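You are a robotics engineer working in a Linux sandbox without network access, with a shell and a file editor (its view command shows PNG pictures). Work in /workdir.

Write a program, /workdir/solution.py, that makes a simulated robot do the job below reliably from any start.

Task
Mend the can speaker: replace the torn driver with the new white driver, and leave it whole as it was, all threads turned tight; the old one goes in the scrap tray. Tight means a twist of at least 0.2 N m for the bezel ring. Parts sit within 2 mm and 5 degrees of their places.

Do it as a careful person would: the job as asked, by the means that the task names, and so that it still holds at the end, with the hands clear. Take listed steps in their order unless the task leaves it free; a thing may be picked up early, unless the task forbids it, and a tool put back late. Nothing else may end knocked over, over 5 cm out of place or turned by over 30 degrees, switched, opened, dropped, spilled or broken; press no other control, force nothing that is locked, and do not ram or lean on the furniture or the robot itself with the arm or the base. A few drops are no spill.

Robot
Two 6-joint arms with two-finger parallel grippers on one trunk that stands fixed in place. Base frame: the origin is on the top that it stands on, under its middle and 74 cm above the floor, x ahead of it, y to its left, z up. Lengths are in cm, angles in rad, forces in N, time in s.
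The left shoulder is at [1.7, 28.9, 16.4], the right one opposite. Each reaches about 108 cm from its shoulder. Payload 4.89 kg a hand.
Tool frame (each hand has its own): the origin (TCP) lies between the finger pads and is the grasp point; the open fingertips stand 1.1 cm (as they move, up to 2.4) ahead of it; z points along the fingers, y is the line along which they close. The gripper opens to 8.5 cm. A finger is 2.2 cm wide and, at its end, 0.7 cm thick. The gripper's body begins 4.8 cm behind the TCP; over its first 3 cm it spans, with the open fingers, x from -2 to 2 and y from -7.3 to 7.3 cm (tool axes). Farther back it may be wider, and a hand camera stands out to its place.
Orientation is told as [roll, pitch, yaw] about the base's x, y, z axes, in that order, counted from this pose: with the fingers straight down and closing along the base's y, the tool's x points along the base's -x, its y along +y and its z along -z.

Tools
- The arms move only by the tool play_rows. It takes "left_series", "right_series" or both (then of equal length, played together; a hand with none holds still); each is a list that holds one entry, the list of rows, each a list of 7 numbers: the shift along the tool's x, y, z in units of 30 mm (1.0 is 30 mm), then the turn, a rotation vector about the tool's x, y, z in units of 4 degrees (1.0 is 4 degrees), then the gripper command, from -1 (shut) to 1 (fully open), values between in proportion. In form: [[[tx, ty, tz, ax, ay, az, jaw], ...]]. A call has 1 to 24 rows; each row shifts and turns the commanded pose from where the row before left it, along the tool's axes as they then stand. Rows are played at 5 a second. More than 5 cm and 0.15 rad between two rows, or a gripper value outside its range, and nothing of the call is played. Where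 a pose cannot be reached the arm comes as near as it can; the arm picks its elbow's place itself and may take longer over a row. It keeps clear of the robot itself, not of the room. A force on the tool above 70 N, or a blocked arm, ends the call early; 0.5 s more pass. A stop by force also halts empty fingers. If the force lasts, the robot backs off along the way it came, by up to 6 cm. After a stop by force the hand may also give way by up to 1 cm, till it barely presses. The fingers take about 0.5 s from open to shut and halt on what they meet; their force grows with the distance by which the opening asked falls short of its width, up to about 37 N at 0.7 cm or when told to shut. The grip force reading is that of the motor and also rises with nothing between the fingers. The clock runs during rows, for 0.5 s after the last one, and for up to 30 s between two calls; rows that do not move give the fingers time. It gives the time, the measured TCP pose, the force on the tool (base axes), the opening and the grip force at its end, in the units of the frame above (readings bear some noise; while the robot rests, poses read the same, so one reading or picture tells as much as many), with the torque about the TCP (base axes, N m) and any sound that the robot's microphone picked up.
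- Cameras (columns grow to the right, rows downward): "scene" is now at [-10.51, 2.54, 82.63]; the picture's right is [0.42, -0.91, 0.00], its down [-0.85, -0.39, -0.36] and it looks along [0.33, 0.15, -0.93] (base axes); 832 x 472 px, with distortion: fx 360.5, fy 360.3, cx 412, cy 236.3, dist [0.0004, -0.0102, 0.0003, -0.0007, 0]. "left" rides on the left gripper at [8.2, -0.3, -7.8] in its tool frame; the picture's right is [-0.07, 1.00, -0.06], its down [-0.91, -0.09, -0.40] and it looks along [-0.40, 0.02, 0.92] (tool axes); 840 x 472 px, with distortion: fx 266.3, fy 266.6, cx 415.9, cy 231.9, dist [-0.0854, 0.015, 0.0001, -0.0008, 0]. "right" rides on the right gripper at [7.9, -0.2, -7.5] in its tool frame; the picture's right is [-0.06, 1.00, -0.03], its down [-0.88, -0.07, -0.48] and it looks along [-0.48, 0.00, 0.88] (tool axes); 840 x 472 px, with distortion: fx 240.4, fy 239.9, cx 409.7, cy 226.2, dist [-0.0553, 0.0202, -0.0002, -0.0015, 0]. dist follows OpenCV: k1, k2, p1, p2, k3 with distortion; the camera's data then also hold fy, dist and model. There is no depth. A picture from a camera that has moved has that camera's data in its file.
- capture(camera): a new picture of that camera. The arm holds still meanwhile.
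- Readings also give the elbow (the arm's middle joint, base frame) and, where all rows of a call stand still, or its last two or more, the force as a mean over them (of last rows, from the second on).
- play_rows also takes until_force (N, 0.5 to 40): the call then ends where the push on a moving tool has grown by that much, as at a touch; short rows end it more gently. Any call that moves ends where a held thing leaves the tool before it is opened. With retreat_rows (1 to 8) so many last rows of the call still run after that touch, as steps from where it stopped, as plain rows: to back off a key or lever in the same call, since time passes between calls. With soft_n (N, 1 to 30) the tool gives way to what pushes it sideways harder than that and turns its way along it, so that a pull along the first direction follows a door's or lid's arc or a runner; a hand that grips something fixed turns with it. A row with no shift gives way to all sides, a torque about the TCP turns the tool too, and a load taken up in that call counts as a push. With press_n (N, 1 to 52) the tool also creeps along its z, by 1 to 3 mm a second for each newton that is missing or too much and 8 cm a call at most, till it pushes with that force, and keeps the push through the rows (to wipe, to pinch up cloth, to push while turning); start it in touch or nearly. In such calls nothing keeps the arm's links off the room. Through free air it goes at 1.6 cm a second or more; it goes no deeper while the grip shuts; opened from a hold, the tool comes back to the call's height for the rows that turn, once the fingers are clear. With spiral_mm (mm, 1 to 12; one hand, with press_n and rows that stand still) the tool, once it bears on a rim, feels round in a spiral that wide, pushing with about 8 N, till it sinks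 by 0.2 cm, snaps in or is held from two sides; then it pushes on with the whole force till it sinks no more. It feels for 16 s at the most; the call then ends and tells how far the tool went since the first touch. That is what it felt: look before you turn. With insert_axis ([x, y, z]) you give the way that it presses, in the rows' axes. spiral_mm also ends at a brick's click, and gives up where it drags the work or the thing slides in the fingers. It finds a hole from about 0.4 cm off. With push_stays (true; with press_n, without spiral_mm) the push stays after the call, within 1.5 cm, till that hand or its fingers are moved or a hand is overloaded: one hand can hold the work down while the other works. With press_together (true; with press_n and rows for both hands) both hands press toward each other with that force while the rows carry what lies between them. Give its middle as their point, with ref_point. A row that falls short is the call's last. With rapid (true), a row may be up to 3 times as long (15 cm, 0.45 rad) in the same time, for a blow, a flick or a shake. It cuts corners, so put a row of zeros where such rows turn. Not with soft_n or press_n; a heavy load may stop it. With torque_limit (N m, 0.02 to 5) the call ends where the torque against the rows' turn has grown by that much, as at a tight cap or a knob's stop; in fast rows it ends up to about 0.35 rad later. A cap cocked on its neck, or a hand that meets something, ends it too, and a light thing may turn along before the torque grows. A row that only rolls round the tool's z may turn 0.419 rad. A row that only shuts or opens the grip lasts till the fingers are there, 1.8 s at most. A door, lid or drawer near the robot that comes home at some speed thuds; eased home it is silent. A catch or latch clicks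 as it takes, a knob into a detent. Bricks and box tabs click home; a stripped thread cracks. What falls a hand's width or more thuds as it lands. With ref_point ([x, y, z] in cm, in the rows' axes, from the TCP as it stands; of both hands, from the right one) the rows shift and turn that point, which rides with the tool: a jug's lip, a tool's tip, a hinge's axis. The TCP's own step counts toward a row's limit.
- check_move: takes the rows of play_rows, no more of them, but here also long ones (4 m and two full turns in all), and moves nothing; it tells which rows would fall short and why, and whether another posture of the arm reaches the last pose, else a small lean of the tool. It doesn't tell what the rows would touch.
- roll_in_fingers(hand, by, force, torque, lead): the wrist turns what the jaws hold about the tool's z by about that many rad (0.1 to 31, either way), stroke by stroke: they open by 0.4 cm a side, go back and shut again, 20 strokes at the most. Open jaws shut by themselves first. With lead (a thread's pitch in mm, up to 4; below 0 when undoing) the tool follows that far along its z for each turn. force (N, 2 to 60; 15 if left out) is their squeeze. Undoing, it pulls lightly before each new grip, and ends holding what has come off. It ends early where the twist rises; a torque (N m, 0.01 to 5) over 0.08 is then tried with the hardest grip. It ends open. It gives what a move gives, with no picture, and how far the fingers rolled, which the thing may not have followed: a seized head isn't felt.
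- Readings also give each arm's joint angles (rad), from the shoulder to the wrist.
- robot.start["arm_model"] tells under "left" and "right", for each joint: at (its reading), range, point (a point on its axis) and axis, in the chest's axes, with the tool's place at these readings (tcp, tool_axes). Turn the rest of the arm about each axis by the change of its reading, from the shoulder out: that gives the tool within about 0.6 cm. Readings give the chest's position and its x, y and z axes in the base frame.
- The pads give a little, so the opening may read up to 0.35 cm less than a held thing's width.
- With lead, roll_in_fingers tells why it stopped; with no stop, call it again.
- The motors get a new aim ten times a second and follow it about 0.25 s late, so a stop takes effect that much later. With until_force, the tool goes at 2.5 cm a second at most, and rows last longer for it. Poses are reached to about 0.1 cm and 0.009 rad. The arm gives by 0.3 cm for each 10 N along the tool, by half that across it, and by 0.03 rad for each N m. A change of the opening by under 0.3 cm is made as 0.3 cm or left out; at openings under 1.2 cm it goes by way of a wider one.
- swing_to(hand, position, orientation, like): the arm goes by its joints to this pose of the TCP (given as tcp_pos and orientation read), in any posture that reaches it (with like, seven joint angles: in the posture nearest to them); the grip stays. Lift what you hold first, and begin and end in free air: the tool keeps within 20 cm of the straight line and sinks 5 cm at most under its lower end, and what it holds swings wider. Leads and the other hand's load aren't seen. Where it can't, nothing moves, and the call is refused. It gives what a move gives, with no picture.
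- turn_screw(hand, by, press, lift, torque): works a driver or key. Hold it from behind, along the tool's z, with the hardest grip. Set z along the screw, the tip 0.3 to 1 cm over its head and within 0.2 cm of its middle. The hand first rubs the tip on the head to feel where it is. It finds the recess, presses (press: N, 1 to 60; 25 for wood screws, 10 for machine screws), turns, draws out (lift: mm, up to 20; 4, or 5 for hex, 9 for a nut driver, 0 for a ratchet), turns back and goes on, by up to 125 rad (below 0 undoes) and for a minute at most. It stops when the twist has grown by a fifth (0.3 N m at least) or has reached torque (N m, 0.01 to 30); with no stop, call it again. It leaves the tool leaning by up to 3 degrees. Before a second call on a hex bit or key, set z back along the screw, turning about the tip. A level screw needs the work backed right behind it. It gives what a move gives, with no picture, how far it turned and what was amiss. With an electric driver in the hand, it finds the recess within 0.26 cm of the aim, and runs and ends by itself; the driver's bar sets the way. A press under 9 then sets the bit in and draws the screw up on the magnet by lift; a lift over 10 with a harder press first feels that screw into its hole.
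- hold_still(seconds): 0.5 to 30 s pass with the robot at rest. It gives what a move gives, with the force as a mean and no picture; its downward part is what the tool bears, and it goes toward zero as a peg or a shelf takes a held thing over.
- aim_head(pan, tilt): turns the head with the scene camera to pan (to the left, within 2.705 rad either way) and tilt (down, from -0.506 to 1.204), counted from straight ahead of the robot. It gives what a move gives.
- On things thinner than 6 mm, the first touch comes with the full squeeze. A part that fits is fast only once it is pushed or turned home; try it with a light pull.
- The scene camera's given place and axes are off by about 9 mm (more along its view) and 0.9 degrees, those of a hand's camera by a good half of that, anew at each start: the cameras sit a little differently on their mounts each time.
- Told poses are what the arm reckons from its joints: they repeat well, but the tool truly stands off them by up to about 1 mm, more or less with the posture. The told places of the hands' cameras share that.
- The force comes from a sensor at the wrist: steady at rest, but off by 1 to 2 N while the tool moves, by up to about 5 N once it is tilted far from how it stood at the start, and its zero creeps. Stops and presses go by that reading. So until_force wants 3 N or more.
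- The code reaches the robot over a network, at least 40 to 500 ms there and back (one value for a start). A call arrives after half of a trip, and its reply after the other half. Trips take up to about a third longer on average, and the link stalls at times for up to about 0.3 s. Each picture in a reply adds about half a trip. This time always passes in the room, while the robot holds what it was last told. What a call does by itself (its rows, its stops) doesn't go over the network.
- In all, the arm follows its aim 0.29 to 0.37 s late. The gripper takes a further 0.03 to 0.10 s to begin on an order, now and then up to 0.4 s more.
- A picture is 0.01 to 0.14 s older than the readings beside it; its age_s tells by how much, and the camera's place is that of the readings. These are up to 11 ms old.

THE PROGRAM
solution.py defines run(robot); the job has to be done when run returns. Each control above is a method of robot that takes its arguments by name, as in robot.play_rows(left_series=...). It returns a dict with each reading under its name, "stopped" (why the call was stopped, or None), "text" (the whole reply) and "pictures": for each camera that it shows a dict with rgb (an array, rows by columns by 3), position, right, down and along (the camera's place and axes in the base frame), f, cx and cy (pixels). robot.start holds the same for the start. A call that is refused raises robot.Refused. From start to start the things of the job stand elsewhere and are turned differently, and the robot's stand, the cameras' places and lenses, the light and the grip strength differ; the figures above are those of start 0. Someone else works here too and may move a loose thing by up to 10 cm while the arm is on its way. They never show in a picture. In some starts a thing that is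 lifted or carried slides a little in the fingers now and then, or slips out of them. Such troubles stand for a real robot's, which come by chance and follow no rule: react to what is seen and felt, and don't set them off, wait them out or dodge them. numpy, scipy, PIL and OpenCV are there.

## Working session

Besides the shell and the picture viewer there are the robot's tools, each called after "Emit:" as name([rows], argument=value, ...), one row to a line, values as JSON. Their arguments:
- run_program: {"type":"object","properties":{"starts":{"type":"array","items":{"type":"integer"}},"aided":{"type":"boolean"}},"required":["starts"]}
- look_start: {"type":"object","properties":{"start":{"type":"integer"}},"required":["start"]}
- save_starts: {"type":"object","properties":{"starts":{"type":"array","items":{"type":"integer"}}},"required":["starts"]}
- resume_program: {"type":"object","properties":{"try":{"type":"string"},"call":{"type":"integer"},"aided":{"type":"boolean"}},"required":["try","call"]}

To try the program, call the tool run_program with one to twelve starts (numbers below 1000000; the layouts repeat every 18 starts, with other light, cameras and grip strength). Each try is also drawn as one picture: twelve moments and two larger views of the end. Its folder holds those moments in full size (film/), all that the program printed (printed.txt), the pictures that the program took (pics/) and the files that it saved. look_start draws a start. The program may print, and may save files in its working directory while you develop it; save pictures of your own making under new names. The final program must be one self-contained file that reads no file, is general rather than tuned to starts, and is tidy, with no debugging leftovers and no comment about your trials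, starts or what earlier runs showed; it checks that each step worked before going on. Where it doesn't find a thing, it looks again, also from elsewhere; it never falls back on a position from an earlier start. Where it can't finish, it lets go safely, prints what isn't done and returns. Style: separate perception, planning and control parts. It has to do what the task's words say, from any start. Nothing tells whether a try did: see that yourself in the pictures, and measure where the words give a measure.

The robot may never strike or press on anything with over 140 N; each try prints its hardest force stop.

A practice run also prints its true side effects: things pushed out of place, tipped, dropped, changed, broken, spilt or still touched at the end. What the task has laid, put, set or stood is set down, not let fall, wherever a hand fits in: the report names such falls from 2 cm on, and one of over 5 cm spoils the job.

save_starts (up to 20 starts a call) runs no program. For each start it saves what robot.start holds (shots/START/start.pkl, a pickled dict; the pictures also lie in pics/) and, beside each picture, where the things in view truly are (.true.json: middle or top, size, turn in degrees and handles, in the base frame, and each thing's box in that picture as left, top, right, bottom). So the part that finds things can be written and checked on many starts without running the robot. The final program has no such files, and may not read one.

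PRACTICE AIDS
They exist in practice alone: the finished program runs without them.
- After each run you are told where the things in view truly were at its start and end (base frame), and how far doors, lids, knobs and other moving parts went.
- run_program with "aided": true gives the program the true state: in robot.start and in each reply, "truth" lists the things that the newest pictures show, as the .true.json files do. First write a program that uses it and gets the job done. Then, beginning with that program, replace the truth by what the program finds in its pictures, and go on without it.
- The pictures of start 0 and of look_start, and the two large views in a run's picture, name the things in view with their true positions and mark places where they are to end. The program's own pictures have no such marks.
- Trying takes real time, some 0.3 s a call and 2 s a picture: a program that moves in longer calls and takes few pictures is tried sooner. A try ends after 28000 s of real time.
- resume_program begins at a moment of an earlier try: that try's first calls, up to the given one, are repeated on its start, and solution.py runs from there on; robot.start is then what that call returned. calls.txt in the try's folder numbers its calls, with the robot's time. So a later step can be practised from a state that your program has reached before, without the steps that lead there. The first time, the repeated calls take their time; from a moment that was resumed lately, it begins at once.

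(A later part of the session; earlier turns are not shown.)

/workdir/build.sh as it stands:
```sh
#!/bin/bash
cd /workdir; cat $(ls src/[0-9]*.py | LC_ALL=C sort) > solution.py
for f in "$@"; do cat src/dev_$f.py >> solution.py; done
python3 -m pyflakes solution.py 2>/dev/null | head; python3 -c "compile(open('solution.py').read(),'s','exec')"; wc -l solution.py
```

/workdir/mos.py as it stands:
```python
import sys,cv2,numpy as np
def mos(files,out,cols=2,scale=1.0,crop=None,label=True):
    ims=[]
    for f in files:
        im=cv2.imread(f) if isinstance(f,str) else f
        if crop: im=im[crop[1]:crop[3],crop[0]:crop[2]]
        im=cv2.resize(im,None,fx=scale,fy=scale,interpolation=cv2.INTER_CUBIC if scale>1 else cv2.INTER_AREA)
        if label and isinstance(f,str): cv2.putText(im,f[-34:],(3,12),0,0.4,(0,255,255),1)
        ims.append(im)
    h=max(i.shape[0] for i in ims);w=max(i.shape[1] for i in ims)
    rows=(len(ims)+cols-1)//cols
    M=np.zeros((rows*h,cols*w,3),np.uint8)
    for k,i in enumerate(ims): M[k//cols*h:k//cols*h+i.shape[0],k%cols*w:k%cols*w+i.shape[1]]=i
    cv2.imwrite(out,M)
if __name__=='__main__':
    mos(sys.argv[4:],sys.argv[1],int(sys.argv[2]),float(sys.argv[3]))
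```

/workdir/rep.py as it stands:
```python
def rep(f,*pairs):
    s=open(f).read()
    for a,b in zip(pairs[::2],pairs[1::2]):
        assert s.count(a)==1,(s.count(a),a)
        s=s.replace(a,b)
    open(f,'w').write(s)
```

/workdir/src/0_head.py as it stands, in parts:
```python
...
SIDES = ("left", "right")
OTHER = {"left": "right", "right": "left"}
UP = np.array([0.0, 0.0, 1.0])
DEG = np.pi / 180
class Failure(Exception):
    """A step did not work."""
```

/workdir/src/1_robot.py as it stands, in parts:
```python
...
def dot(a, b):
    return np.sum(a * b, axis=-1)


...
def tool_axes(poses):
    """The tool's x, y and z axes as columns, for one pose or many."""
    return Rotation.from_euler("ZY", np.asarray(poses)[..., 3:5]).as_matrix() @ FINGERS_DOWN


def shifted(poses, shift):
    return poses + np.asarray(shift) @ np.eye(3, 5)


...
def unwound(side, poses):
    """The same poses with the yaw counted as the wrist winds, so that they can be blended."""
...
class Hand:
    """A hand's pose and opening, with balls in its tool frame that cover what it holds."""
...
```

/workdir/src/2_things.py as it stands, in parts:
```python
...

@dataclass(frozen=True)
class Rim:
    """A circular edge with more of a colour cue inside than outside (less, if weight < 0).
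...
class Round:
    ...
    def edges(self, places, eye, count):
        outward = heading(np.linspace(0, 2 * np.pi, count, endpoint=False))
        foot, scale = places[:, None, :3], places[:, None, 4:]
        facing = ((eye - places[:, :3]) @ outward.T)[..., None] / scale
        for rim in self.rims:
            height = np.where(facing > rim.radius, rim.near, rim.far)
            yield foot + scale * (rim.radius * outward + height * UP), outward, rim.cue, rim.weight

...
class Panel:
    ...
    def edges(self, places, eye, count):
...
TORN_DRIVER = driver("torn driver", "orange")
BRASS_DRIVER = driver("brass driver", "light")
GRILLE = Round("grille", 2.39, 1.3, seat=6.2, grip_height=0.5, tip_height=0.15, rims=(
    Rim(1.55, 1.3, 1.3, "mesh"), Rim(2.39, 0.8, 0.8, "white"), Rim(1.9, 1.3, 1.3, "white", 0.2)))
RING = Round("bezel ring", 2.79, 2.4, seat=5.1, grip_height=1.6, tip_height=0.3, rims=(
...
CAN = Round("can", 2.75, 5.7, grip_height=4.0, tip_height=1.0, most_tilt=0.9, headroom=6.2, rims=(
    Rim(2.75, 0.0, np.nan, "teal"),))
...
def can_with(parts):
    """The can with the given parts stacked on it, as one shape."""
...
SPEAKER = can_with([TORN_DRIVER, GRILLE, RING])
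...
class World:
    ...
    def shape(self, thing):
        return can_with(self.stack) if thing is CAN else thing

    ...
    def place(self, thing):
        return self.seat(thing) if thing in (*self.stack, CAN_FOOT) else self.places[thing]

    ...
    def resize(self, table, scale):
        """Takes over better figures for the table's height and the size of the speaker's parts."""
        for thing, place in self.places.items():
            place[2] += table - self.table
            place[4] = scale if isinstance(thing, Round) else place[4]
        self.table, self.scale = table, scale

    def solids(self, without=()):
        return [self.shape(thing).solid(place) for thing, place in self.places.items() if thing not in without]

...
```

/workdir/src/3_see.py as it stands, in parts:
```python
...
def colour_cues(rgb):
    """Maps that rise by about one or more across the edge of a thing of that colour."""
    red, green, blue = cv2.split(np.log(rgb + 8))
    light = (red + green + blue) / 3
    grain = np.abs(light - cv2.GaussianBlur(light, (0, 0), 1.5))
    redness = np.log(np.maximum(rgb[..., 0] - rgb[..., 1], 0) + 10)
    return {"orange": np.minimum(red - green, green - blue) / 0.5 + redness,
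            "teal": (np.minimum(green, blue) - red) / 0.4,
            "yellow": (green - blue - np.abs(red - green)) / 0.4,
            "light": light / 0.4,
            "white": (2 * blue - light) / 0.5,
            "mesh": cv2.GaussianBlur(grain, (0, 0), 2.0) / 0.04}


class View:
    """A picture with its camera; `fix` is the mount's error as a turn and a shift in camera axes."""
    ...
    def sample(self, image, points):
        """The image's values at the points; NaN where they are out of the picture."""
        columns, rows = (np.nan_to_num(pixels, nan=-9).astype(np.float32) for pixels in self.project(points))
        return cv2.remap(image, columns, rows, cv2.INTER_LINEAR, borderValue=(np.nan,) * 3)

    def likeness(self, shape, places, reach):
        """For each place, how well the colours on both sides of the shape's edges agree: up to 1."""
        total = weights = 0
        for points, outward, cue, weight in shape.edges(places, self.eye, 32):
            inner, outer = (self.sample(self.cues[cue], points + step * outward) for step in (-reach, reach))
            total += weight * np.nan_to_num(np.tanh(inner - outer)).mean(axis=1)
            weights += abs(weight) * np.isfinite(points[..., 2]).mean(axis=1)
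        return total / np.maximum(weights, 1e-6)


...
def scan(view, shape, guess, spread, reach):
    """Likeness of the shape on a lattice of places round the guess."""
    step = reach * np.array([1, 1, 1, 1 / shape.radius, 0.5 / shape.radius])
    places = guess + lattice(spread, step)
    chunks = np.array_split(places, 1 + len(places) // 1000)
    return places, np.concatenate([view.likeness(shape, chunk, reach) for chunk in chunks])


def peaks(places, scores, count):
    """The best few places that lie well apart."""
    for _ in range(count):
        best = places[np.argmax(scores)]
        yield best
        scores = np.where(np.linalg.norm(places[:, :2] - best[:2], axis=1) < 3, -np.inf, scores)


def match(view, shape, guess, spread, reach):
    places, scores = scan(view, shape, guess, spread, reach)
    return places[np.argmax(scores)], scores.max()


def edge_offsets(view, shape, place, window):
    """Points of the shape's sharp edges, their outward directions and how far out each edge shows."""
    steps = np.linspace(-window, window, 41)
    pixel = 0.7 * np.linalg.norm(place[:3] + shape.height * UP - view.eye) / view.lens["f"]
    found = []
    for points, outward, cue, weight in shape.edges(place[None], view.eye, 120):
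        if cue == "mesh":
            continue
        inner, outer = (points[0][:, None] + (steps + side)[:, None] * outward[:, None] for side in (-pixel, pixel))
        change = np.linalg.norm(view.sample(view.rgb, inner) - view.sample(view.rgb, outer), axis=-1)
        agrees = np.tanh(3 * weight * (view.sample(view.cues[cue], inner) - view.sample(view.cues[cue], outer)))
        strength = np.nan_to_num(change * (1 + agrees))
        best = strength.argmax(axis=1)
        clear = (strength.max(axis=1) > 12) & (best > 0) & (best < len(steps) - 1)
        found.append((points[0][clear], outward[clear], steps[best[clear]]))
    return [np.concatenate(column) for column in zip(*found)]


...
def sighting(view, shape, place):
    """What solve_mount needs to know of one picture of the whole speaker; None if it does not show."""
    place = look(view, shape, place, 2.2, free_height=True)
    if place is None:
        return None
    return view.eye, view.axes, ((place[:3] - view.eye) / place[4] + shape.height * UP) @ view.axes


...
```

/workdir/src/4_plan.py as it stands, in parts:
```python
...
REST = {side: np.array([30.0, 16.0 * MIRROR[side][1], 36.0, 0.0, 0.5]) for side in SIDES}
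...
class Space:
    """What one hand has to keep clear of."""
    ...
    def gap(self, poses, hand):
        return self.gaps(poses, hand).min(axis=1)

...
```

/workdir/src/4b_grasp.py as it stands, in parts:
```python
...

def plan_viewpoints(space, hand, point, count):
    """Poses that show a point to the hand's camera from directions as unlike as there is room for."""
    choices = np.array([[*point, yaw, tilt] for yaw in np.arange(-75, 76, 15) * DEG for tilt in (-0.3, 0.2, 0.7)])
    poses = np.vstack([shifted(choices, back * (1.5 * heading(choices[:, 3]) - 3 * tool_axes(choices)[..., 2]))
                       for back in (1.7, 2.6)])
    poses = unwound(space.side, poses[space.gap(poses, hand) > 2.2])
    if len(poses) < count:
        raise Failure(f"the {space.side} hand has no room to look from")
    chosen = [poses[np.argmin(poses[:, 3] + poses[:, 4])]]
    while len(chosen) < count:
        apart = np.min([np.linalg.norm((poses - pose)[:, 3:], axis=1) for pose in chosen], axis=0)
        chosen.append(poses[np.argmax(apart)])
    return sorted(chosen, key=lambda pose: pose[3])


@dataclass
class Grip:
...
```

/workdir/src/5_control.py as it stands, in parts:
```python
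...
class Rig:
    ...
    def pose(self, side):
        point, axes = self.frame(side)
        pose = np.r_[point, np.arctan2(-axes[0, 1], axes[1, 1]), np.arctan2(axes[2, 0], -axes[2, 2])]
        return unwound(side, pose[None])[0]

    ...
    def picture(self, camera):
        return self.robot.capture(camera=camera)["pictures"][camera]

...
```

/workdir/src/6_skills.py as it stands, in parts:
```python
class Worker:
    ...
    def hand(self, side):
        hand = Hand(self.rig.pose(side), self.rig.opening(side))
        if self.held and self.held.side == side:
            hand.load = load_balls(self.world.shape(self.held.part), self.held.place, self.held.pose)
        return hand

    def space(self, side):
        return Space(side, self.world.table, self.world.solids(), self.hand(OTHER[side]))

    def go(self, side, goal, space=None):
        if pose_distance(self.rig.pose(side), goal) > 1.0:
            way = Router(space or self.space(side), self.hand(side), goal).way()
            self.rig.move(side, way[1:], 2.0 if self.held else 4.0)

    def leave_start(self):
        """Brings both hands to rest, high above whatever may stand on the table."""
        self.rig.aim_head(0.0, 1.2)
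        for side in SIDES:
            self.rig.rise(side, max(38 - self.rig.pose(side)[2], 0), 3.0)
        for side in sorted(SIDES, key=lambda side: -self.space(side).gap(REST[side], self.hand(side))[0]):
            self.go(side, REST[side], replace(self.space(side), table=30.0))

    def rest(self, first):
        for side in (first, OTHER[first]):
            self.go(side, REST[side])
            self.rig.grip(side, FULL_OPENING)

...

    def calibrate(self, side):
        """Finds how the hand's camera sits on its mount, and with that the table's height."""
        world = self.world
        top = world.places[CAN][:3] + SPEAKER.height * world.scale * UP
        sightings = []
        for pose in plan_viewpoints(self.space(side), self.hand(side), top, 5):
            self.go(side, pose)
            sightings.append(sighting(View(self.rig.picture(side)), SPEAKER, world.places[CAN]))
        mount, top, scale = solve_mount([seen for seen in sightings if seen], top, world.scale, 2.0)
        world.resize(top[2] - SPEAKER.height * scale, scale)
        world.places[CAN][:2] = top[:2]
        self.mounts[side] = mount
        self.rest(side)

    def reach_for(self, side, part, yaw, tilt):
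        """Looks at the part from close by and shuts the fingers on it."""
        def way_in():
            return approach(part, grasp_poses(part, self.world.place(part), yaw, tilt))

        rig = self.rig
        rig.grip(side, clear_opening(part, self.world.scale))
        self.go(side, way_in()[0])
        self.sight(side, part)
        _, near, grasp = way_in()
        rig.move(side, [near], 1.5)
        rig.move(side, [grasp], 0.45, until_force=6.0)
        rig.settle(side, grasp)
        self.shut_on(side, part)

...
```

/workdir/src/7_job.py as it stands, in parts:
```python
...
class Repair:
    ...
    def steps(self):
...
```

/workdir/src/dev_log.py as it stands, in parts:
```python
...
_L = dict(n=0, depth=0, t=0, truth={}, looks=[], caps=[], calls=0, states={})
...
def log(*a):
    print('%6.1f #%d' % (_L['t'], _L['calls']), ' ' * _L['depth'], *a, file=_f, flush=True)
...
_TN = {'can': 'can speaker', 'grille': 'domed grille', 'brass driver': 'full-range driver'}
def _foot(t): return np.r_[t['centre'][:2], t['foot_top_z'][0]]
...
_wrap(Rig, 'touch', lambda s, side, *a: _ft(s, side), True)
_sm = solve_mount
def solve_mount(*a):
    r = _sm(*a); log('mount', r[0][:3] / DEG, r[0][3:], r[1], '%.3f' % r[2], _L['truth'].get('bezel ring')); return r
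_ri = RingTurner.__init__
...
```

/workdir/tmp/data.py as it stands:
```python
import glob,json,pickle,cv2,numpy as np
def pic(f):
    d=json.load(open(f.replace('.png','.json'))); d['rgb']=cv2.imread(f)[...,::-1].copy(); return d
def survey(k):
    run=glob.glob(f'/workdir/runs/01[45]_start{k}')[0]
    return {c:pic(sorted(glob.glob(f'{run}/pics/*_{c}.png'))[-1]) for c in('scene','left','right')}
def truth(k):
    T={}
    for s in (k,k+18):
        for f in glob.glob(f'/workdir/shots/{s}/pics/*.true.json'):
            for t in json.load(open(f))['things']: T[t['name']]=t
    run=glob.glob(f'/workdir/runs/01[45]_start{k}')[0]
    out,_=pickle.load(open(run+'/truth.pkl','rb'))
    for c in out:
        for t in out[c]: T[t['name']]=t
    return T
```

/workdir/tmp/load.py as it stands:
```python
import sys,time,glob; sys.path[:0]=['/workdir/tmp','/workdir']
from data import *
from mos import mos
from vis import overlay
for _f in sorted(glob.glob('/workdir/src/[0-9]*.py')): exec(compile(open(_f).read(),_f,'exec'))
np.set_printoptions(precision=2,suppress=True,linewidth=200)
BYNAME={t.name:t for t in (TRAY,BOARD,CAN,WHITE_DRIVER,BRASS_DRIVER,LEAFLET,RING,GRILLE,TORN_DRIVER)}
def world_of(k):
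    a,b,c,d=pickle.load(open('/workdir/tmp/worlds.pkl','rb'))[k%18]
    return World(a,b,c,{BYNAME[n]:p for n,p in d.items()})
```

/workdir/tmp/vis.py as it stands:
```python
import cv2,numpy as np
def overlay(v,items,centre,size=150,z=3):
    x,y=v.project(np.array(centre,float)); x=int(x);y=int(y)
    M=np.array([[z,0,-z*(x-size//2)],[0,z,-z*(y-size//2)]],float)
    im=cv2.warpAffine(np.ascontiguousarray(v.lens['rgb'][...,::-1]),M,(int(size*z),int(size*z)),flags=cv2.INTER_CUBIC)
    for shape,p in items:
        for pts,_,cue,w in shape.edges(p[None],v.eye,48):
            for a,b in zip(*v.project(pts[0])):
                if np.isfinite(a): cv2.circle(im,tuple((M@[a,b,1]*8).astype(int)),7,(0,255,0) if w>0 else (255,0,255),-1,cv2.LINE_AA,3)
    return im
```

Emit:
run_program(starts=[10,7,0,12], aided=true)

```text
start 10: the program ran to its end; ended at 271 s after 157 calls; force stops 0; side effects: none; picture: runs/016_start10/film.png
truly, at the start (base frame, cm): can speaker middle [19.1, 3.4, 2.4], turned 121.0 degrees; white driver middle [17.8, -11.3, 0.8], turned 12.0 degrees; domed grille middle [19.1, 3.4, 6.4], turned 121.0 degrees; bezel ring middle [19.1, 3.4, 5.8], turned 121.0 degrees; scrap top [9.0, 17.3, -0.1], turned 116.0 degrees
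truly, at the end (base frame, cm): can speaker middle [19.2, 3.5, 2.4], turned 121.0 degrees; white driver middle [17.8, -11.3, 0.8], turned 12.0 degrees; domed grille middle [25.0, -2.0, 0.2], turned 122.0 degrees; bezel ring middle [27.0, 6.1, 0.7], turned -79.0 degrees; torn driver middle [19.1, 3.5, 4.7], turned 121.0 degrees; scrap top [9.0, 17.3, -0.1], turned 116.0 degrees; spares board middle [11.3, -23.1, 0.0], turned 69.0 degrees; scrap tray middle [9.0, 17.3, 0.5], turned 116.0 degrees
Not done: the grille is nowhere to be seen

start 7: the program ran to its end; ended at 257 s after 155 calls; force stops 0; side effects: none; picture: runs/016_start7/film.png
truly, at the start (base frame, cm): can speaker middle [21.1, 5.4, 2.3], turned -62.0 degrees; white driver middle [13.2, 22.9, 1.5], turned -119.0 degrees; domed grille middle [21.1, 5.4, 6.7], turned -62.0 degrees; bezel ring middle [21.1, 5.4, 6.0], turned -62.0 degrees; scrap top [14.5, -9.6, -0.4], turned -129.0 degrees; leaflet middle [42.4, 14.1, 12.2], turned -105.0 degrees
truly, at the end (base frame, cm): can speaker middle [21.1, 5.3, 2.3], turned -62.0 degrees; white driver middle [13.2, 22.9, 1.5], turned -119.0 degrees; domed grille middle [21.0, 14.0, 0.0], turned -61.0 degrees; bezel ring middle [13.1, 12.0, 0.6], turned -154.0 degrees; torn driver middle [21.1, 5.3, 4.9], turned -62.0 degrees; scrap top [14.5, -9.6, -0.4], turned -129.0 degrees; leaflet middle [42.4, 14.1, 12.2], turned -105.0 degrees; spares board middle [17.6, 26.1, -0.3], turned -82.0 degrees; scrap tray middle [14.5, -9.6, 0.2], turned -129.0 degrees
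Not done: the grille is nowhere to be seen

start 0: the program ran to its end; ended at 318 s after 176 calls; force stops 0; side effects: none; picture: runs/016_start0/film.png
truly, at the start (base frame, cm): can speaker middle [12.6, -0.5, 2.9], turned 111.0 degrees; white driver middle [3.9, -26.5, 2.2], turned 177.0 degrees; domed grille middle [12.7, -0.5, 6.9], turned 111.0 degrees; bezel ring middle [12.6, -0.5, 6.3], turned 111.0 degrees; scrap top [4.7, 19.8, 0.4], turned 97.0 degrees; full-range driver middle [27.1, -42.6, 1.3], turned 61.0 degrees
truly, at the end (base frame, cm): can speaker middle [16.8, 0.1, 2.9], turned 120.0 degrees; white driver middle [3.9, -26.5, 2.2], turned 177.0 degrees; domed grille middle [16.9, 0.1, 6.9], turned 120.0 degrees; bezel ring middle [25.1, -2.1, 1.2], turned -23.0 degrees; scrap top [4.7, 19.8, 0.4], turned 97.0 degrees; spares board middle [11.7, -22.9, 0.4], turned 78.0 degrees; full-range driver middle [27.1, -42.6, 1.3], turned 61.0 degrees; scrap tray middle [4.7, 19.8, 0.9], turned 97.0 degrees
Not done: the can is nowhere to be seen

start 12: the program ran to its end; ended at 160 s after 94 calls; force stops 0; side effects: cs body is still touched; cs bezel is still touched; picture: runs/016_start12/film.png
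truly, at the start (base frame, cm): can speaker middle [13.9, 3.3, 2.1], turned -15.0 degrees; white driver middle [13.9, 15.5, 1.5], turned 144.0 degrees; domed grille middle [13.9, 3.3, 6.1], turned -15.0 degrees; bezel ring middle [13.9, 3.3, 5.5], turned -15.0 degrees; scrap top [9.4, -17.8, -0.3], turned -97.0 degrees; leaflet middle [33.5, -1.3, 11.6], turned -89.0 degrees
truly, at the end (base frame, cm): can speaker middle [17.1, 4.1, 2.1], turned -15.0 degrees; white driver middle [13.9, 15.5, 1.5], turned 144.0 degrees; domed grille middle [17.1, 4.1, 6.1], turned -15.0 degrees; bezel ring middle [17.1, 4.1, 5.5], turned -15.0 degrees; scrap top [9.4, -17.8, -0.3], turned -97.0 degrees; leaflet middle [33.5, -1.3, 11.6], turned -89.0 degrees; spares board middle [5.7, 20.5, -0.3], turned -87.0 degrees; scrap tray middle [9.4, -17.8, 0.2], turned -97.0 degrees
Not done: the left hand did not get hold of the bezel ring
```

```bash
cd /workdir; cut -c1-230 runs/016_start10/log.txt | grep -v " go(\| rest(" | head -130
```

```text
   0.0 #0  get_ready()
   0.0 #0   leave_start()
   8.7 #5   survey_room()
   8.7 #6    survey()
   8.7 #8     note_places([. .] [scrap tray spares board can white driver brass driver]) -> [] 
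   8.7 #10   calibrate(left)
  18.6 #12    look can pic 6 moved [ 0.02 -1.78 -1.68] err [ 0.42 -1.68 -1.18] score 0.97
  22.3 #14    look can pic 7 moved [-0.29 -0.19 -2.81] err [ 0.11 -0.09 -2.31] score 0.93
  24.9 #16    look can pic 8 moved [ 1.31  0.26 -1.67] err [ 1.71  0.36 -1.17] score 0.97
  28.4 #18    look can pic 9 moved [-0.23 -0.03 -2.76] err [ 0.17  0.07 -2.26] score 0.94
  31.2 #20    look can pic 10 moved [ 0.16  1.6  -1.76] err [ 0.56  1.7  -1.26] score 0.94
  31.2 #20    mount [ 0.11  0.15 -0.  ] [-0.02 -0.59 -0.63] [19.17  3.41  7.02] 0.948 {'name': 'bezel ring', 'centre': [19.1, 3.4, 5.8], 'size': [5.6, 5.6, 2.4], 'yaw': 121.0, 'tilt': 0, 'foot_top_z': [4.6, 7.0]}
  38.8 #22   calibrate(right)
  42.1 #24    look can pic 11 moved [-0.21  0.54  0.08] err [-0.14  0.54  0.49] score 0.97
  44.7 #26    look can pic 12 moved [-0.12  0.18  0.63] err [-0.05  0.18  1.04] score 0.87
  47.5 #28    look can pic 13 moved [-0.21  0.04  0.58] err [-0.14  0.04  0.98] score 0.92
  50.4 #30    look can pic 14 moved [-0.58 -0.15  0.16] err [-0.51 -0.15  0.57] score 0.96
  53.2 #32    look can pic 15 moved [-0.1  -0.38  0.58] err [-0.03 -0.38  0.99] score 0.99
  53.2 #32    mount [-0.05  0.05  0.01] [0.01 0.31 0.06] [19.13  3.46  7.01] 0.980 {'name': 'bezel ring', 'centre': [19.1, 3.4, 5.8], 'size': [5.6, 5.6, 2.4], 'yaw': 121.0, 'tilt': 0, 'foot_top_z': [4.6, 7.0]}
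  58.1 #33   survey_room()
  58.1 #34    survey()
  58.1 #36     note_places([. .] [scrap tray spares board can white driver brass driver]) -> [] 
  58.1 #38  survey()
  58.1 #40   note_places([. .] [scrap tray spares board can white driver brass driver]) -> [] 
  58.1 #40  make_room()
  58.1 #40   feel_top(left)
  69.4 #44     STOP stopped in row 7 (left hand): the force on the tool changed by as much as was asked; the commanded pose now li
  70.4 #45    touch(left 1.90) -> 9.44 F[-0.1  0.8  5.8] M[0.   0.05 0.  ]
  71.7 #46    -> 7.03 
  75.7 #48   feel_top(right)
  83.2 #52     STOP stopped in row 8 (right hand): the force on the tool changed by as much as was asked; the commanded pose now l
  84.1 #53    touch(right 1.90) -> 9.42 F[-0.6 -0.6  4.5] M[-0.07  0.    0.03]
  85.4 #54    -> 7.01 
  89.5 #56  survey()
  89.5 #58   note_places([. .] [scrap tray spares board can white driver brass driver]) -> [] 
  89.5 #58  take_off_ring()
  89.5 #58   Vise(right t63 y-70 -110..-30)
  89.5 #58   close_in()
  89.5 #58    reach_for(right can -1.22 1.10)
  94.3 #60     sight(right can)
  94.3 #61      look can pic 25 moved [-0.09  0.1   0.  ] err [-0.06  0.15  0.16] score 0.89
 104.8 #67     shut_on(right can) -> None w 5.44 [19.39  2.83  2.21 -1.22  1.11] [-0.8 -0.5 -1. ]
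 112.4 #70   unscrew()
 116.1 #72     shut_on(left bezel ring) -> None w 5.51 [19.25  3.92  7.27 -1.93 -0.36] [ 3.8 -2.8 -0.6]
 119.6 #73    stroke(-1.92 -0.52 0.00 0.10 1.50) -> [1.40 False] F[ 1.9 -3.7  0.7] M[-0.07 -0.08 -0.02] u[ 0.2 -0.2 -0.1] -0.03 | F[-3.4  0.2 -0.4] M[ 0.08  0.04 -0.03]
 125.8 #76     shut_on(left bezel ring) -> None w 5.58 [19.32  3.99  7.19 -1.92 -0.35] [ 2.6 -3.3  1.7]
 129.3 #77    stroke(-1.92 -0.52 0.04 0.10 1.50) -> [1.39 False] F[ 0.2 -2.6  2. ] M[-0.15 -0.02 -0.04] u[ 0.4 -0.5 -0.2] -0.05 | F[-0.9  1.4 -0.4] M[0.08 0.04 0.07]
 135.4 #80     shut_on(left bezel ring) -> None w 5.51 [19.29  3.96  7.37 -1.92 -0.35] [ 4.1 -4.3  0.8]
 139.0 #81    stroke(-1.92 -0.52 0.09 0.10 1.50) -> [1.39 False] F[ 3.2 -2.2  4. ] M[ 0.04 -0.1  -0.04] u[-0.1 -0.4 -0.5] -0.04 | F[-3.2 -0.7  1.6] M[-0.15 -0.04  0.03]
 145.5 #84     shut_on(left bezel ring) -> None w 5.58 [19.27  3.95  7.26 -1.91 -0.35] [ 3.8 -3.6  1.6]
 149.0 #85    stroke(-1.92 -0.52 0.13 0.10 1.50) -> [1.39 False] F[ 1.5 -1.8  3. ] M[-0.41 -0.02  0.07] u[ 0.4 -0.6 -0.5] -0.07 | F[-3.9  5.2 -1.1] M[ 0.34 -0.05 -0.09]
 155.9 #88     shut_on(left bezel ring) -> None w 5.51 [19.28  3.99  7.42 -1.92 -0.35] [ 2.5 -2.8  1.8]
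 159.4 #89    stroke(-1.92 -0.52 0.18 0.10 1.50) -> [1.39 False] F[2.5 0.3 0.5] M[-0.21 -0.06 -0.01] u[ 0.2 -0.5 -0.7] -0.06 | F[-1.8  0.2 -0.9] M[0.12 0.01 0.01]
 165.4 #92     shut_on(left bezel ring) -> None w 5.58 [19.29  3.97  7.4  -1.92 -0.35] [ 3.2 -0.9  1.2]
 168.9 #93    stroke(-1.92 -0.52 0.22 0.10 1.50) -> [1.39 False] F[ 1.6 -3.   2.7] M[-0.06  0.02 -0.02] u[ 0.6 -0.5  0.1] -0.06 | F[-3.3 -0.1  0.2] M[ 0.07 -0.04  0.03]
 175.8 #96     shut_on(left bezel ring) -> None w 5.47 [19.26  3.96  7.4  -1.91 -0.35] [ 3.8 -1.2 -0.4]
 179.3 #97    stroke(-1.92 -0.52 0.27 0.10 1.50) -> [1.39 False] F[ 1.4 -2.  -0.1] M[-0.17 -0.04 -0.09] u[ 0.5 -0.4 -0.6] -0.05 | F[-2.3  0.7 -0.6] M[ 0.21  0.02 -0.13]
 185.0 #100     shut_on(left bezel ring) -> None w 5.58 [19.28  3.92  7.61 -1.92 -0.35] [ 2.9 -2.5  2.5]
 188.5 #101    stroke(-1.92 -0.52 0.31 0.10 1.50) -> [1.39 False] F[ 1.7 -0.6  5. ] M[-0.16  0.04  0.  ] u[ 0.8 -0.5  0.2] -0.07 | F[-1.3 -3.  -1.7] M[0.14 0.12 0.21]
 189.4 #102     pull() -> 0.90 
 190.3 #103     pull() -> 1.10 
 190.3 #103    comes_off() -> True 
 190.3 #103    note_taken(left bezel ring [19.11  3.58  5.51  0.    0.98])
 191.6 #104   release_can()
 198.3 #106   planned(bezel ring [[27.    2.   -0.34  0.    0.98] [25.   -2.   -0.34  0.    0.98] [27.    6.   -0.34  0.    0.98] [13.   -2.   -0.34  0.    0.98] [23.   -4.   -0.34  0.    0.98] [15.   -4.   -0.34  0.    0.98] [27.
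 198.3 #106   set_down(Carry(left t-20 -30>-140 [27.    6.   -0.34]))
 207.0 #109      STOP stopped in row 4 (left hand): the force on the tool changed by as much as was asked; the commanded pose now li
 208.1 #110     touch(left 1.50) -> 2.21 F[-0.1 -0.8  6.2] M[ 0.21  0.23 -0.07]
 208.1 #110    lower([27.3   6.37  2.12 -2.44 -0.34] 0.50) -> 0.09 
 208.1 #110    let_go()
 211.5 #113     -> [26.99  5.96 -0.24 -1.92  0.98] 
 218.5 #116  survey()
 218.5 #117      truth bezel ring [27.0, 6.1, 0.7] yaw -79.0 tilt 0
 218.5 #118   note_places([. .] [scrap tray spares board can bezel ring white driver brass driver]) -> [] 
 218.5 #118  planned(grille [[21.   -4.   -0.34  0.    0.98] [17.   -4.   -0.34  0.    0.98] [25.   -2.   -0.34  0.    0.98] [11.    4.   -0.34  0.    0.98] [13.   -2.   -0.34  0.    0.98] [23.   -4.   -0.34  0.    0.98] [15.   -4
 218.5 #118  move(grille Carry(left t0 0>0 [25.   -2.   -0.34]))
 218.5 #118   take(Carry(left t0 0>0 [25.   -2.   -0.34]) grille)
 218.5 #118    reach_for(left grille 0.00 0.00)
 223.4 #120     sight(left grille)
 223.4 #121      look can pic 28 moved [ 0.07 -0.09  0.  ] err [-0.02 -0.01  0.16] score 0.70
 231.7 #127     shut_on(left grille) -> None w 4.76 [19.18  3.46  8.03 -0.    0.  ] [-0.1  0.2 -0.3]
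 231.7 #127    note_taken(left grille [19.18  3.49  5.74  0.    0.98])
 233.2 #128   set_down(Carry(left t0 0>0 [25.   -2.   -0.34]))
 240.4 #131      STOP stopped in row 7 (left hand): the force on the tool changed by as much as was asked; the commanded pose now li
 241.3 #132     touch(left 1.50) -> 1.80 F[-0.4  2.   6.5] M[-0.16  0.    0.02]
 241.3 #132    lower([25.   -2.03  1.95  0.    0.  ] 0.50) -> -0.15 
 241.3 #132    let_go()
 244.7 #135     -> [25.   -1.99 -0.49  0.01  0.98] 
 248.5 #137  survey()
 248.5 #138      truth domed grille [25.0, -2.0, 0.2] yaw 122.0 tilt 0
 248.5 #139   note_places([. .] [scrap tray spares board can bezel ring white driver grille brass driver]) -> [grille] 
 251.5 #141   note_places([.] [grille]) -> [grille] 
 255.4 #144   note_places([.] [grille]) -> [grille] 
 259.0 #147   note_places([.] [grille]) -> [grille] 
 262.2 #150   note_places([.] [grille]) -> [grille] 
 265.5 #153   note_places([.] [grille]) -> [grille] 
 269.1 #156   note_places([.] [grille]) -> [grille] 
 271.1 #157   FAIL survey() the grille is nowhere to be seen
 271.1 #157  END [('can speaker', [19.2, 3.5, 2.4], 121.0, 0), ('white driver', [17.8, -11.3, 0.8], 12.0, 0), ('domed grille', [25.0, -2.0, 0.2], 122.0, 0), ('bezel ring', [27.0, 6.1, 0.7], -79.0, 0), ('scrap', None, 116.0, None),
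```

```bash
cd /workdir && for s in 7 0 12; do grep "mount\| look " runs/016_start$s/log.txt | grep -A9 mount | grep -v "pic [0-9] \|pic 1[0-5] "| cut -c1-190; done; tail -22 runs/016_start12/log.txt | cut -c1-220
```

```text
  28.4 #20    mount [-0.04 -0.42 -0.06] [-0.14  0.06 -0.01] [21.08  5.37  7.39] 1.059 {'name': 'bezel ring', 'centre': [21.1, 5.4, 6.0], 'size': [6.0, 6.0, 2.6], 'yaw': -62.0, 'tilt': 0, 'fo
  49.4 #32    mount [-0.09 -0.18 -0.04] [ 0.38  0.85 -0.46] [21.1   5.42  7.33] 1.062 {'name': 'bezel ring', 'centre': [21.1, 5.4, 6.0], 'size': [6.0, 6.0, 2.6], 'yaw': -62.0, 'tilt': 0, 'fo
  86.6 #61      look can pic 25 moved [-0.09 -0.18  0.  ] err [-0.08 -0.16  0.17] score 0.87
 205.9 #116      look can pic 28 moved [0.06 0.1  0.  ] err [0.   0.02 0.17] score 0.41
  35.3 #20    mount [-0.12  0.11  0.12] [0.59 0.87 0.22] [12.67 -0.49  7.55] 1.026 {'name': 'bezel ring', 'centre': [12.6, -0.5, 6.3], 'size': [5.6, 5.6, 2.5], 'yaw': 111.0, 'tilt': 0, 'foot
  62.6 #33    mount [-0.14  0.16 -0.14] [ 0.67  0.7  -0.02] [12.65 -0.49  7.55] 1.029 {'name': 'bezel ring', 'centre': [12.6, -0.5, 6.3], 'size': [5.6, 5.6, 2.5], 'yaw': 111.0, 'tilt': 0, 'f
  81.3 #44       look can pic 23 moved [ 0.04 -0.    0.  ] err [ 0.1   0.01 -0.17] score 0.93
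 138.0 #84      look can pic 26 moved [-0.13  0.2   0.  ] err [ 0.01  0.09 -0.17] score 0.93
  29.6 #20    mount [-0.04 -0.04 -0.26] [0.11 0.02 0.  ] [13.88  3.32  6.78] 1.007 {'name': 'bezel ring', 'centre': [13.9, 3.3, 5.5], 'size': [5.5, 5.5, 2.4], 'yaw': -15.0, 'tilt': 0, 'foot_
  57.3 #33    mount [ 0.05 -0.02  0.03] [ 0.43 -0.06  0.32] [13.9   3.38  6.73] 1.036 {'name': 'bezel ring', 'centre': [13.9, 3.3, 5.5], 'size': [5.5, 5.5, 2.4], 'yaw': -15.0, 'tilt': 0, 'fo
  74.9 #44       look can pic 23 moved [-0.06 -0.05  0.  ] err [-0.06  0.04 -0.34] score 0.89
 136.4 #83      look can pic 26 moved [ 0.15 -0.1   0.  ] err [ 0.02 -0.13 -0.34] score 0.91
 124.9 #75    touch(right 1.90) -> 9.17 F[-0.6  0.3  5.1] M[-0.12  0.02  0.03]
 126.4 #76    -> 6.76 
 126.4 #76   rest(right)
 129.0 #77    go(right [ 30.  -16.   36.    0.    0.5]) -> None 
 130.7 #78    go(left [30.  16.  36.   0.   0.5]) -> None 
 130.7 #78  survey()
 130.7 #79      truth can speaker [17.1, 4.1, 2.1] yaw -15.0 tilt 0
 130.7 #79      truth domed grille [17.1, 4.1, 6.1] yaw -15.0 tilt 0
 130.7 #79      truth bezel ring [17.1, 4.1, 5.5] yaw -15.0 tilt 0
 130.7 #80   note_places([. .] [scrap tray spares board can white driver brass driver]) -> [] 
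 130.7 #80  take_off_ring()
 130.7 #80   Vise(right t63 y-70 -115..-25)
 130.7 #80   close_in()
 130.7 #80    reach_for(right can -1.22 1.10)
 136.4 #82     go(right [18.09  1.01 12.03 -1.22  1.1 ]) -> None 
 136.4 #82     sight(right can)
 136.4 #83      look can pic 26 moved [ 0.15 -0.1   0.  ] err [ 0.02 -0.13 -0.34] score 0.91
 147.8 #89     shut_on(right can) -> None w 5.41 [17.35  3.3   1.65 -1.22  1.1 ] [ 1.9  0.3 -0.2]
 153.1 #91    go(left [17.    4.26 10.15 -1.22 -0.35]) -> None 
 155.5 #92   unscrew()
 159.4 #94      FAIL shut_on(left bezel ring) the left hand did not get hold of the bezel ring
 159.4 #94  END [('can speaker', [17.1, 4.1, 2.1], -15.0, 0), ('white driver', [13.9, 15.5, 1.5], 144.0, 0), ('domed grille', [17.1, 4.1, 6.1], -15.0, 0), ('bezel ring', [17.1, 4.1, 5.5], -15.0, 0), ('scrap', None, -97.0
```

```bash
cd /workdir && ls runs/016_start10/pics | sed -n '1,12p' | tr '\n' ' '; cat >> tmp/load.py <<'EOF'
TN={'can':'can speaker','grille':'domed grille','brass driver':'full-range driver'}
class Run:
    def __init__(s,d):
        s.d=d if d.startswith('/') else '/workdir/runs/'+d; s.looks,s.caps=pickle.load(open(s.d+'/looks.pkl','rb'))[:2]
        s.files=[f for f in sorted(glob.glob(s.d+'/pics/*.png')) if not f.split('/')[-1].startswith('000')]
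        s.files=s.files[len(s.files)-len(s.caps):]
        s.fix={}
        for l in s.looks:
            p=json.load(open(s.files[l['n']-1].replace('.png','.json'))); A=np.array([p['right'],p['down'],p['along']]).T
            s.fix[s.caps[l['n']-1][0]]=np.r_[Rotation.from_matrix(A.T@l['axes']).as_rotvec(),A.T@(l['eye']-p['position'])]
    def view(s,n,fix=True): return View(pic(s.files[n-1]),s.fix.get(s.caps[n-1][0],np.zeros(6)) if fix else np.zeros(6))
    def foot(s,n,name):
        t=s.caps[n-1][1][TN.get(name,name)]; return np.r_[t['centre'][:2],t['foot_top_z'][0]]
EOF
cat > tmp/t4.py <<'EOF'
exec(open('tmp/load.py').read())
ims=[]
for d,ns,nm in (('016_start10',(28,29,30,31,32),'grille'),('016_start7',(28,29,30,31,32),'grille'),('016_start0',(27,28,29,30,31),'grille')):
    R=Run(d)
    for n in ns:
        v=R.view(n); f=R.foot(n,nm); D=np.linalg.norm(f-v.eye); size=int(14*250/D)
        ims.append(overlay(v,[],f,size,250/size))
mos(ims,'tmp/a.png',5)
EOF
python3 tmp/t4.py
```

```text
000_left.json 000_left.png 000_right.json 000_right.png 000_scene.json 000_scene.png 007_scene.json 007_scene.png 008_left.json 008_left.png 009_right.json 009_right.png 
```

View /workdir/tmp/a.png

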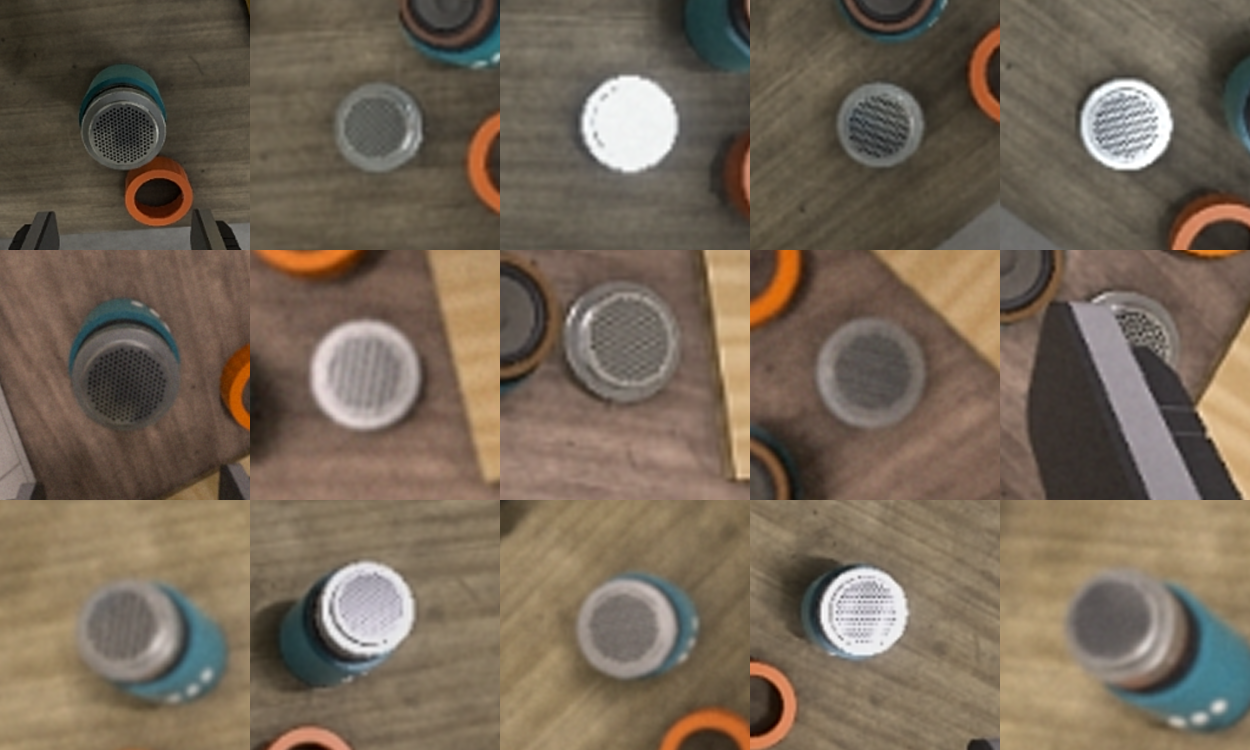

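```bash
cd /workdir && python3 - <<'EOF'
from rep import rep
rep('src/3_see.py','''    grain = np.abs(light - cv2.GaussianBlur(light, (0, 0), 1.5))
''','',
'''            "mesh": cv2.GaussianBlur(grain, (0, 0), 2.0) / 0.04}''','''            "any": cv2.GaussianBlur(cv2.merge([light, 3 * (red - green), 3 * (green - blue)]), (0, 0), 1.0) / 0.06}''',
'''    def likeness(self, shape, places, reach):
        """For each place, how well the colours on both sides of the shape's edges agree: up to 1."""
        total = weights = 0
        for points, outward, cue, weight in shape.edges(places, self.eye, 32):
            inner, outer = (self.sample(self.cues[cue], points + step * outward) for step in (-reach, reach))
            total += weight * np.nan_to_num(np.tanh(inner - outer)).mean(axis=1)
''','''    def change(self, image, points, step):
        return self.sample(image, points - step) - self.sample(image, points + step)

    def contrast(self, cue, points, step):
        """From -1 to 1: how the cue falls across an edge, or for "any" how edge-like the picture is there."""
        across = self.change(self.cues[cue], points, step)
        if cue != "any":
            return np.tanh(across)
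        along = self.change(self.cues[cue], points, np.cross(UP, step))
        return (dot(across, across) - dot(along, along)) / (dot(across, across) + dot(along, along) + 1)

    def likeness(self, shape, places, reach):
        """For each place, how well the colours on both sides of the shape's edges agree: up to 1."""
        total = weights = 0
        for points, outward, cue, weight in shape.edges(places, self.eye, 32):
            total += weight * np.nan_to_num(self.contrast(cue, points, reach * outward)).mean(axis=1)
''',
'''        if cue == "mesh":
            continue
        inner, outer = (points[0][:, None] + (steps + side)[:, None] * outward[:, None] for side in (-pixel, pixel))
        change = np.linalg.norm(view.sample(view.rgb, inner) - view.sample(view.rgb, outer), axis=-1)
        agrees = np.tanh(3 * weight * (view.sample(view.cues[cue], inner) - view.sample(view.cues[cue], outer)))
        strength = np.nan_to_num(change * (1 + agrees))
''','''        probes, step = points[0][:, None] + steps[:, None] * outward[:, None], pixel * outward[:, None]
        agrees = 0 if cue == "any" else np.tanh(3 * weight * view.change(view.cues[cue], probes, step))
        strength = np.nan_to_num(np.linalg.norm(view.change(view.rgb, probes, step), axis=-1) * (1 + agrees))
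''')
rep('src/2_things.py','''Rim(1.55, 1.3, 1.3, "mesh"), Rim(2.39, 0.8, 0.8, "white"), Rim(1.9, 1.3, 1.3, "white", 0.2)))''','''Rim(2.39, 0.0, 0.8, "any"), Rim(1.55, 1.3, 1.3, "any", 0.4), Rim(1.55, 1.3, 1.3, "light", -0.3)))''')
s=open('src/4b_grasp.py').read()
i=s.index('def plan_viewpoints'); j=s.index('@dataclass\nclass Grip')
s=s[:i]+'''def plan_viewpoints(space, hand, point, count):
    """Poses that show a point to the hand's camera in ways as unlike as there is room for."""
    turns = np.array([[*point, yaw, tilt] for yaw in np.arange(-75, 76, 15) * DEG for tilt in (-0.3, 0.2, 0.7)])
    spots = np.array([[1.5, 0, 5], [5, -6, 6], [5, 6, 6], [9, 0, 5], [1, 0, 13]])
    poses = np.vstack([shifted(turns, -tool_axes(turns) @ spot) for spot in spots])
    clear = space.gap(poses, hand) > 2.2
    if clear.sum() < count:
        raise Failure(f"the {space.side} hand has no room to look from")
    traits = np.c_[poses[:, 3:], np.repeat(spots, len(turns), axis=0) / 9][clear]
    chosen = [0]
    while len(chosen) < count:
        chosen.append(np.argmax(np.linalg.norm(traits[:, None] - traits[chosen], axis=2).min(axis=1)))
    return sorted(unwound(space.side, poses[clear][chosen]), key=lambda pose: pose[3])


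'''+s[j:]
open('src/4b_grasp.py','w').write(s)
EOF
cat > tmp/t4.py <<'EOF'
exec(open('tmp/load.py').read())
for d,ns,sc in (('016_start10',range(29,37),1.0),('016_start7',range(29,37),1.075)):
    R=Run(d)
    for n in ns:
        v=R.view(n); f=np.r_[R.foot(n,'grille'),0,sc]
        p,s=match(v,GRILLE,f,[.6,.6,0,0,0],.2); t=time.time()
        P,S=scan(v,GRILLE,np.array([15,0,f[2]+.3,0,sc]),[24,45,0,0,0],.3)
        near=np.linalg.norm(P[:,:2]-f[:2],axis=1)<2
        print(d,n,(p-f)[:2],'%.2f %.2f'%(s,S[near].max()),[(q[:2].round(0).tolist(),round(float(v.likeness(GRILLE,q[None],.3)[0]),2)) for q in peaks(P[~near],S[~near],4)],'%.1f'%(time.time()-t))
R=Run('016_start0')
for n in range(27,33):
    print(match(R.view(n),can_with([TORN_DRIVER,GRILLE]),np.r_[R.foot(n,'can'),0,1.01],[.6,.6,0,0,0],.2)[1])
w=world_of(13)
for s in SIDES: print(np.array(plan_viewpoints(Space(s,0,w.solids(),Hand(REST[OTHER[s]])),Hand(REST[s]),w.places[CAN][:3]+8*UP,6)))
EOF
python3 tmp/t4.py
```

```text
016_start10 29 [0.  0.4] 0.83 0.84 [([18.0, -11.0], 0.88), ([27.0, 7.0], 0.84), ([19.0, 2.0], 0.66), ([9.0, 38.0], 0.41)] 0.6
016_start10 30 [-0.2  0.2] 0.62 0.64 [([18.0, -11.0], 0.94), ([27.0, 6.0], 0.81), ([18.0, 6.0], 0.74), ([4.0, 20.0], 0.45)] 0.6
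016_start10 31 [0.  0.2] 0.88 0.90 [([18.0, -11.0], 0.93), ([27.0, 7.0], 0.82), ([19.0, 3.0], 0.7), ([4.0, 20.0], 0.36)] 0.6
016_start10 32 [0. 0.] 0.85 0.88 [([18.0, -11.0], 0.96), ([27.0, 6.0], 0.82), ([19.0, 5.0], 0.74), ([4.0, 21.0], 0.45)] 0.7
016_start10 33 [0.2 0.6] 0.77 0.76 [([18.0, -11.0], 0.85), ([27.0, 7.0], 0.81), ([19.0, 1.0], 0.66), ([10.0, 38.0], 0.4)] 0.7
016_start10 34 [0.  0.2] 0.63 0.66 [([18.0, -11.0], 0.91), ([27.0, 7.0], 0.78), ([18.0, 8.0], 0.71), ([20.0, 2.0], 0.49)] 0.7
016_start10 35 [0.4 0. ] 0.87 0.88 [([18.0, -12.0], 0.84), ([28.0, 6.0], 0.83), ([19.0, 2.0], 0.69), ([14.0, 14.0], 0.23)] 0.7
016_start10 36 [0.  0.4] 0.61 0.63 [([27.0, 6.0], 0.8), ([18.0, 6.0], 0.74), ([18.0, -11.0], 0.63), ([20.0, 2.0], 0.31)] 0.7
016_start7 29 [ 0.  -0.4] 0.83 0.86 [([13.0, 23.0], 0.91), ([13.0, 11.0], 0.79), ([20.0, 3.0], 0.75), ([34.0, 3.0], 0.45)] 0.6
016_start7 30 [-0.6 -0.6] 0.40 0.74 [([11.0, 24.0], 0.77), ([12.0, 11.0], 0.76), ([19.0, 7.0], 0.67), ([19.0, 13.0], 0.49)] 0.7
016_start7 31 [-0.2 -0.2] 0.84 0.87 [([13.0, 23.0], 0.86), ([12.0, 12.0], 0.77), ([21.0, 4.0], 0.72), ([35.0, 4.0], 0.46)] 0.7
016_start7 32 [-0.6  0.2] 0.13 0.21 [([12.0, 10.0], 0.76), ([12.0, 23.0], 0.76), ([20.0, 5.0], 0.68), ([35.0, 4.0], 0.48)] 0.7
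016_start7 33 [ 0.  -0.6] 0.59 0.63 [([13.0, 22.0], 0.9), ([13.0, 11.0], 0.78), ([20.0, 2.0], 0.77), ([35.0, -2.0], 0.48)] 0.7
016_start7 34 [-0.6 -0.2] 0.23 0.43 [([11.0, 24.0], 0.72), ([19.0, 10.0], 0.67), ([11.0, 13.0], 0.66), ([12.0, 10.0], 0.43)] 0.7
016_start7 35 [ 0.2 -0.4] 0.87 0.88 [([21.0, 4.0], 0.65), ([34.0, 0.0], 0.5), ([34.0, 3.0], 0.44), ([35.0, 15.0], 0.37)] 0.7
016_start7 36 [-0.6 -0.6] 0.43 0.73 [([19.0, 8.0], 0.69), ([12.0, 23.0], 0.52), ([13.0, 10.0], 0.44), ([34.0, 7.0], 0.43)] 0.7
0.747687986111754
0.593597900245992
0.775185976580949
0.4817107942903072
0.800248819504869
0.6246635473169987
[[12.56 12.85  9.27 -0.52  0.7 ]
 [11.73  9.13 17.2  -0.26  0.7 ]
 [12.66  8.88  5.93 -0.26  0.7 ]
 [ 7.27 11.5  10.76  0.    0.7 ]
 [10.59 17.5   9.27  0.    0.7 ]
 [12.56 10.15  9.27  0.52  0.7 ]]
[[10.27  7.17 12.79 -1.31  0.2 ]
 [ 9.36  5.04 17.2  -0.79  0.7 ]
 [ 5.28 10.86 12.5  -0.26  0.2 ]
 [13.   11.5   5.93  0.    0.7 ]
 [10.34  7.28 12.79  0.26  0.2 ]
 [ 9.47 12.85 15.11  1.31 -0.3 ]]
```

```bash
cd /workdir && python3 - <<'EOF'
from rep import rep
s=open('src/3_see.py').read()
i=s.index('def solve_mount')
s=s[:i]+'''def solve_mounts(sightings, top, scale):
    """The hand cameras' mount errors, with the speaker's top and scale, from each hand's sightings.

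    A sighting is the camera's told place and axes and the top as seen in these axes at scale 1.
    """
    def misfit(unknown):
        hands = unknown[4:].reshape(2, 3, 3)
        terms = [(hands / np.array([[0.008], [0.5], [0.06]])).ravel()]
        for side, (turn, shift, arm_error) in zip(SIDES, hands):
            for eye, axes, seen in sightings[side]:
                error = ((unknown[:3] + arm_error - eye) @ axes - shift) @ Rotation.from_rotvec(turn).as_matrix()
                error -= unknown[3] * seen
                depth_error = seen * (error @ seen) / (seen @ seen)
                terms.append((error - 0.75 * depth_error) / (0.002 * np.linalg.norm(seen)))
        return np.concatenate(terms)

    result = least_squares(misfit, np.r_[top, scale, np.zeros(18)], loss="soft_l1")
    if min(map(len, sightings.values())) < 4 or np.sum(np.abs(result.fun) > 10) > 3:
        raise Failure("the pictures of the speaker do not agree")
    return dict(zip(SIDES, result.x[4:].reshape(2, 9)[:, :6])), result.x[:3], result.x[3]


'''
s=s.replace('What solve_mount needs','What solve_mounts needs')
open('src/3_see.py','w').write(s)
s=open('src/6_skills.py').read()
i=s.index('    def calibrate'); j=s.index('    def reach_for')
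s=s[:i]+'''    def calibrate(self):
        """Finds how the hands' cameras sit on their mounts, and with that the table's height."""
        world = self.world
        top = world.places[CAN][:3] + SPEAKER.height * world.scale * UP
        sightings = {side: [] for side in SIDES}
        for side in SIDES:
            for pose in plan_viewpoints(self.space(side), self.hand(side), top, 6):
                self.go(side, pose)
                seen = sighting(View(self.rig.picture(side)), SPEAKER, world.places[CAN])
                sightings[side] += [seen] if seen else []
            self.rest(side)
        self.mounts, top, scale = solve_mounts(sightings, top, world.scale)
        world.resize(top[2] - SPEAKER.height * scale, scale)
        world.places[CAN][:2] = top[:2]

'''+s[j:]
open('src/6_skills.py','w').write(s)
rep('src/7_job.py','''        for side in SIDES:
            self.worker.calibrate(side)
''','''        self.worker.calibrate()
''')
rep('src/dev_log.py','''_sm = solve_mount
def solve_mount(*a):
    r = _sm(*a); log('mount', r[0][:3] / DEG, r[0][3:], r[1], '%.3f' % r[2], _L['truth'].get('bezel ring')); return r''',
'''_sm = solve_mounts
def solve_mounts(*a):
    r = _sm(*a); log('mount', *[(m[:3] / DEG, m[3:]) for m in r[0].values()], r[1], '%.3f' % r[2], _L['truth'].get('bezel ring')); return r''',
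"x[:8]","x[:3]")
EOF
cat > src/dev_truth.py <<'EOF'
_look2 = look
def look(view, shape, place, spread=1.0, free_height=False):
    r = _look2(view, shape, place, spread, free_height)
    t = _L['truth'].get(_TN.get(shape.name, shape.name))
    if t and spread < 2 and (r is None or np.linalg.norm((r[:3] - _foot(t))[:2]) > .5):
        log('TRUTH USED'); return np.r_[_foot(t), place[3:]]
    return r
_fot = find_on_table
def find_on_table(views, world, thing):
    r = _fot(views, world, thing); t = _L['truth'].get(_TN.get(thing.name, thing.name))
    log('found', thing.name, r, 'err', (r[:3] - _foot(t)) if t and r is not None else '')
    if t and isinstance(thing, Round) and thing is not BRASS_DRIVER and (r is None or np.linalg.norm((r[:3] - _foot(t))[:2]) > 2):
        log('TRUTH USED'); return np.r_[_foot(t), 0, world.scale]
    return r
EOF
./build.sh log truth
```

```text
1479 solution.py
```

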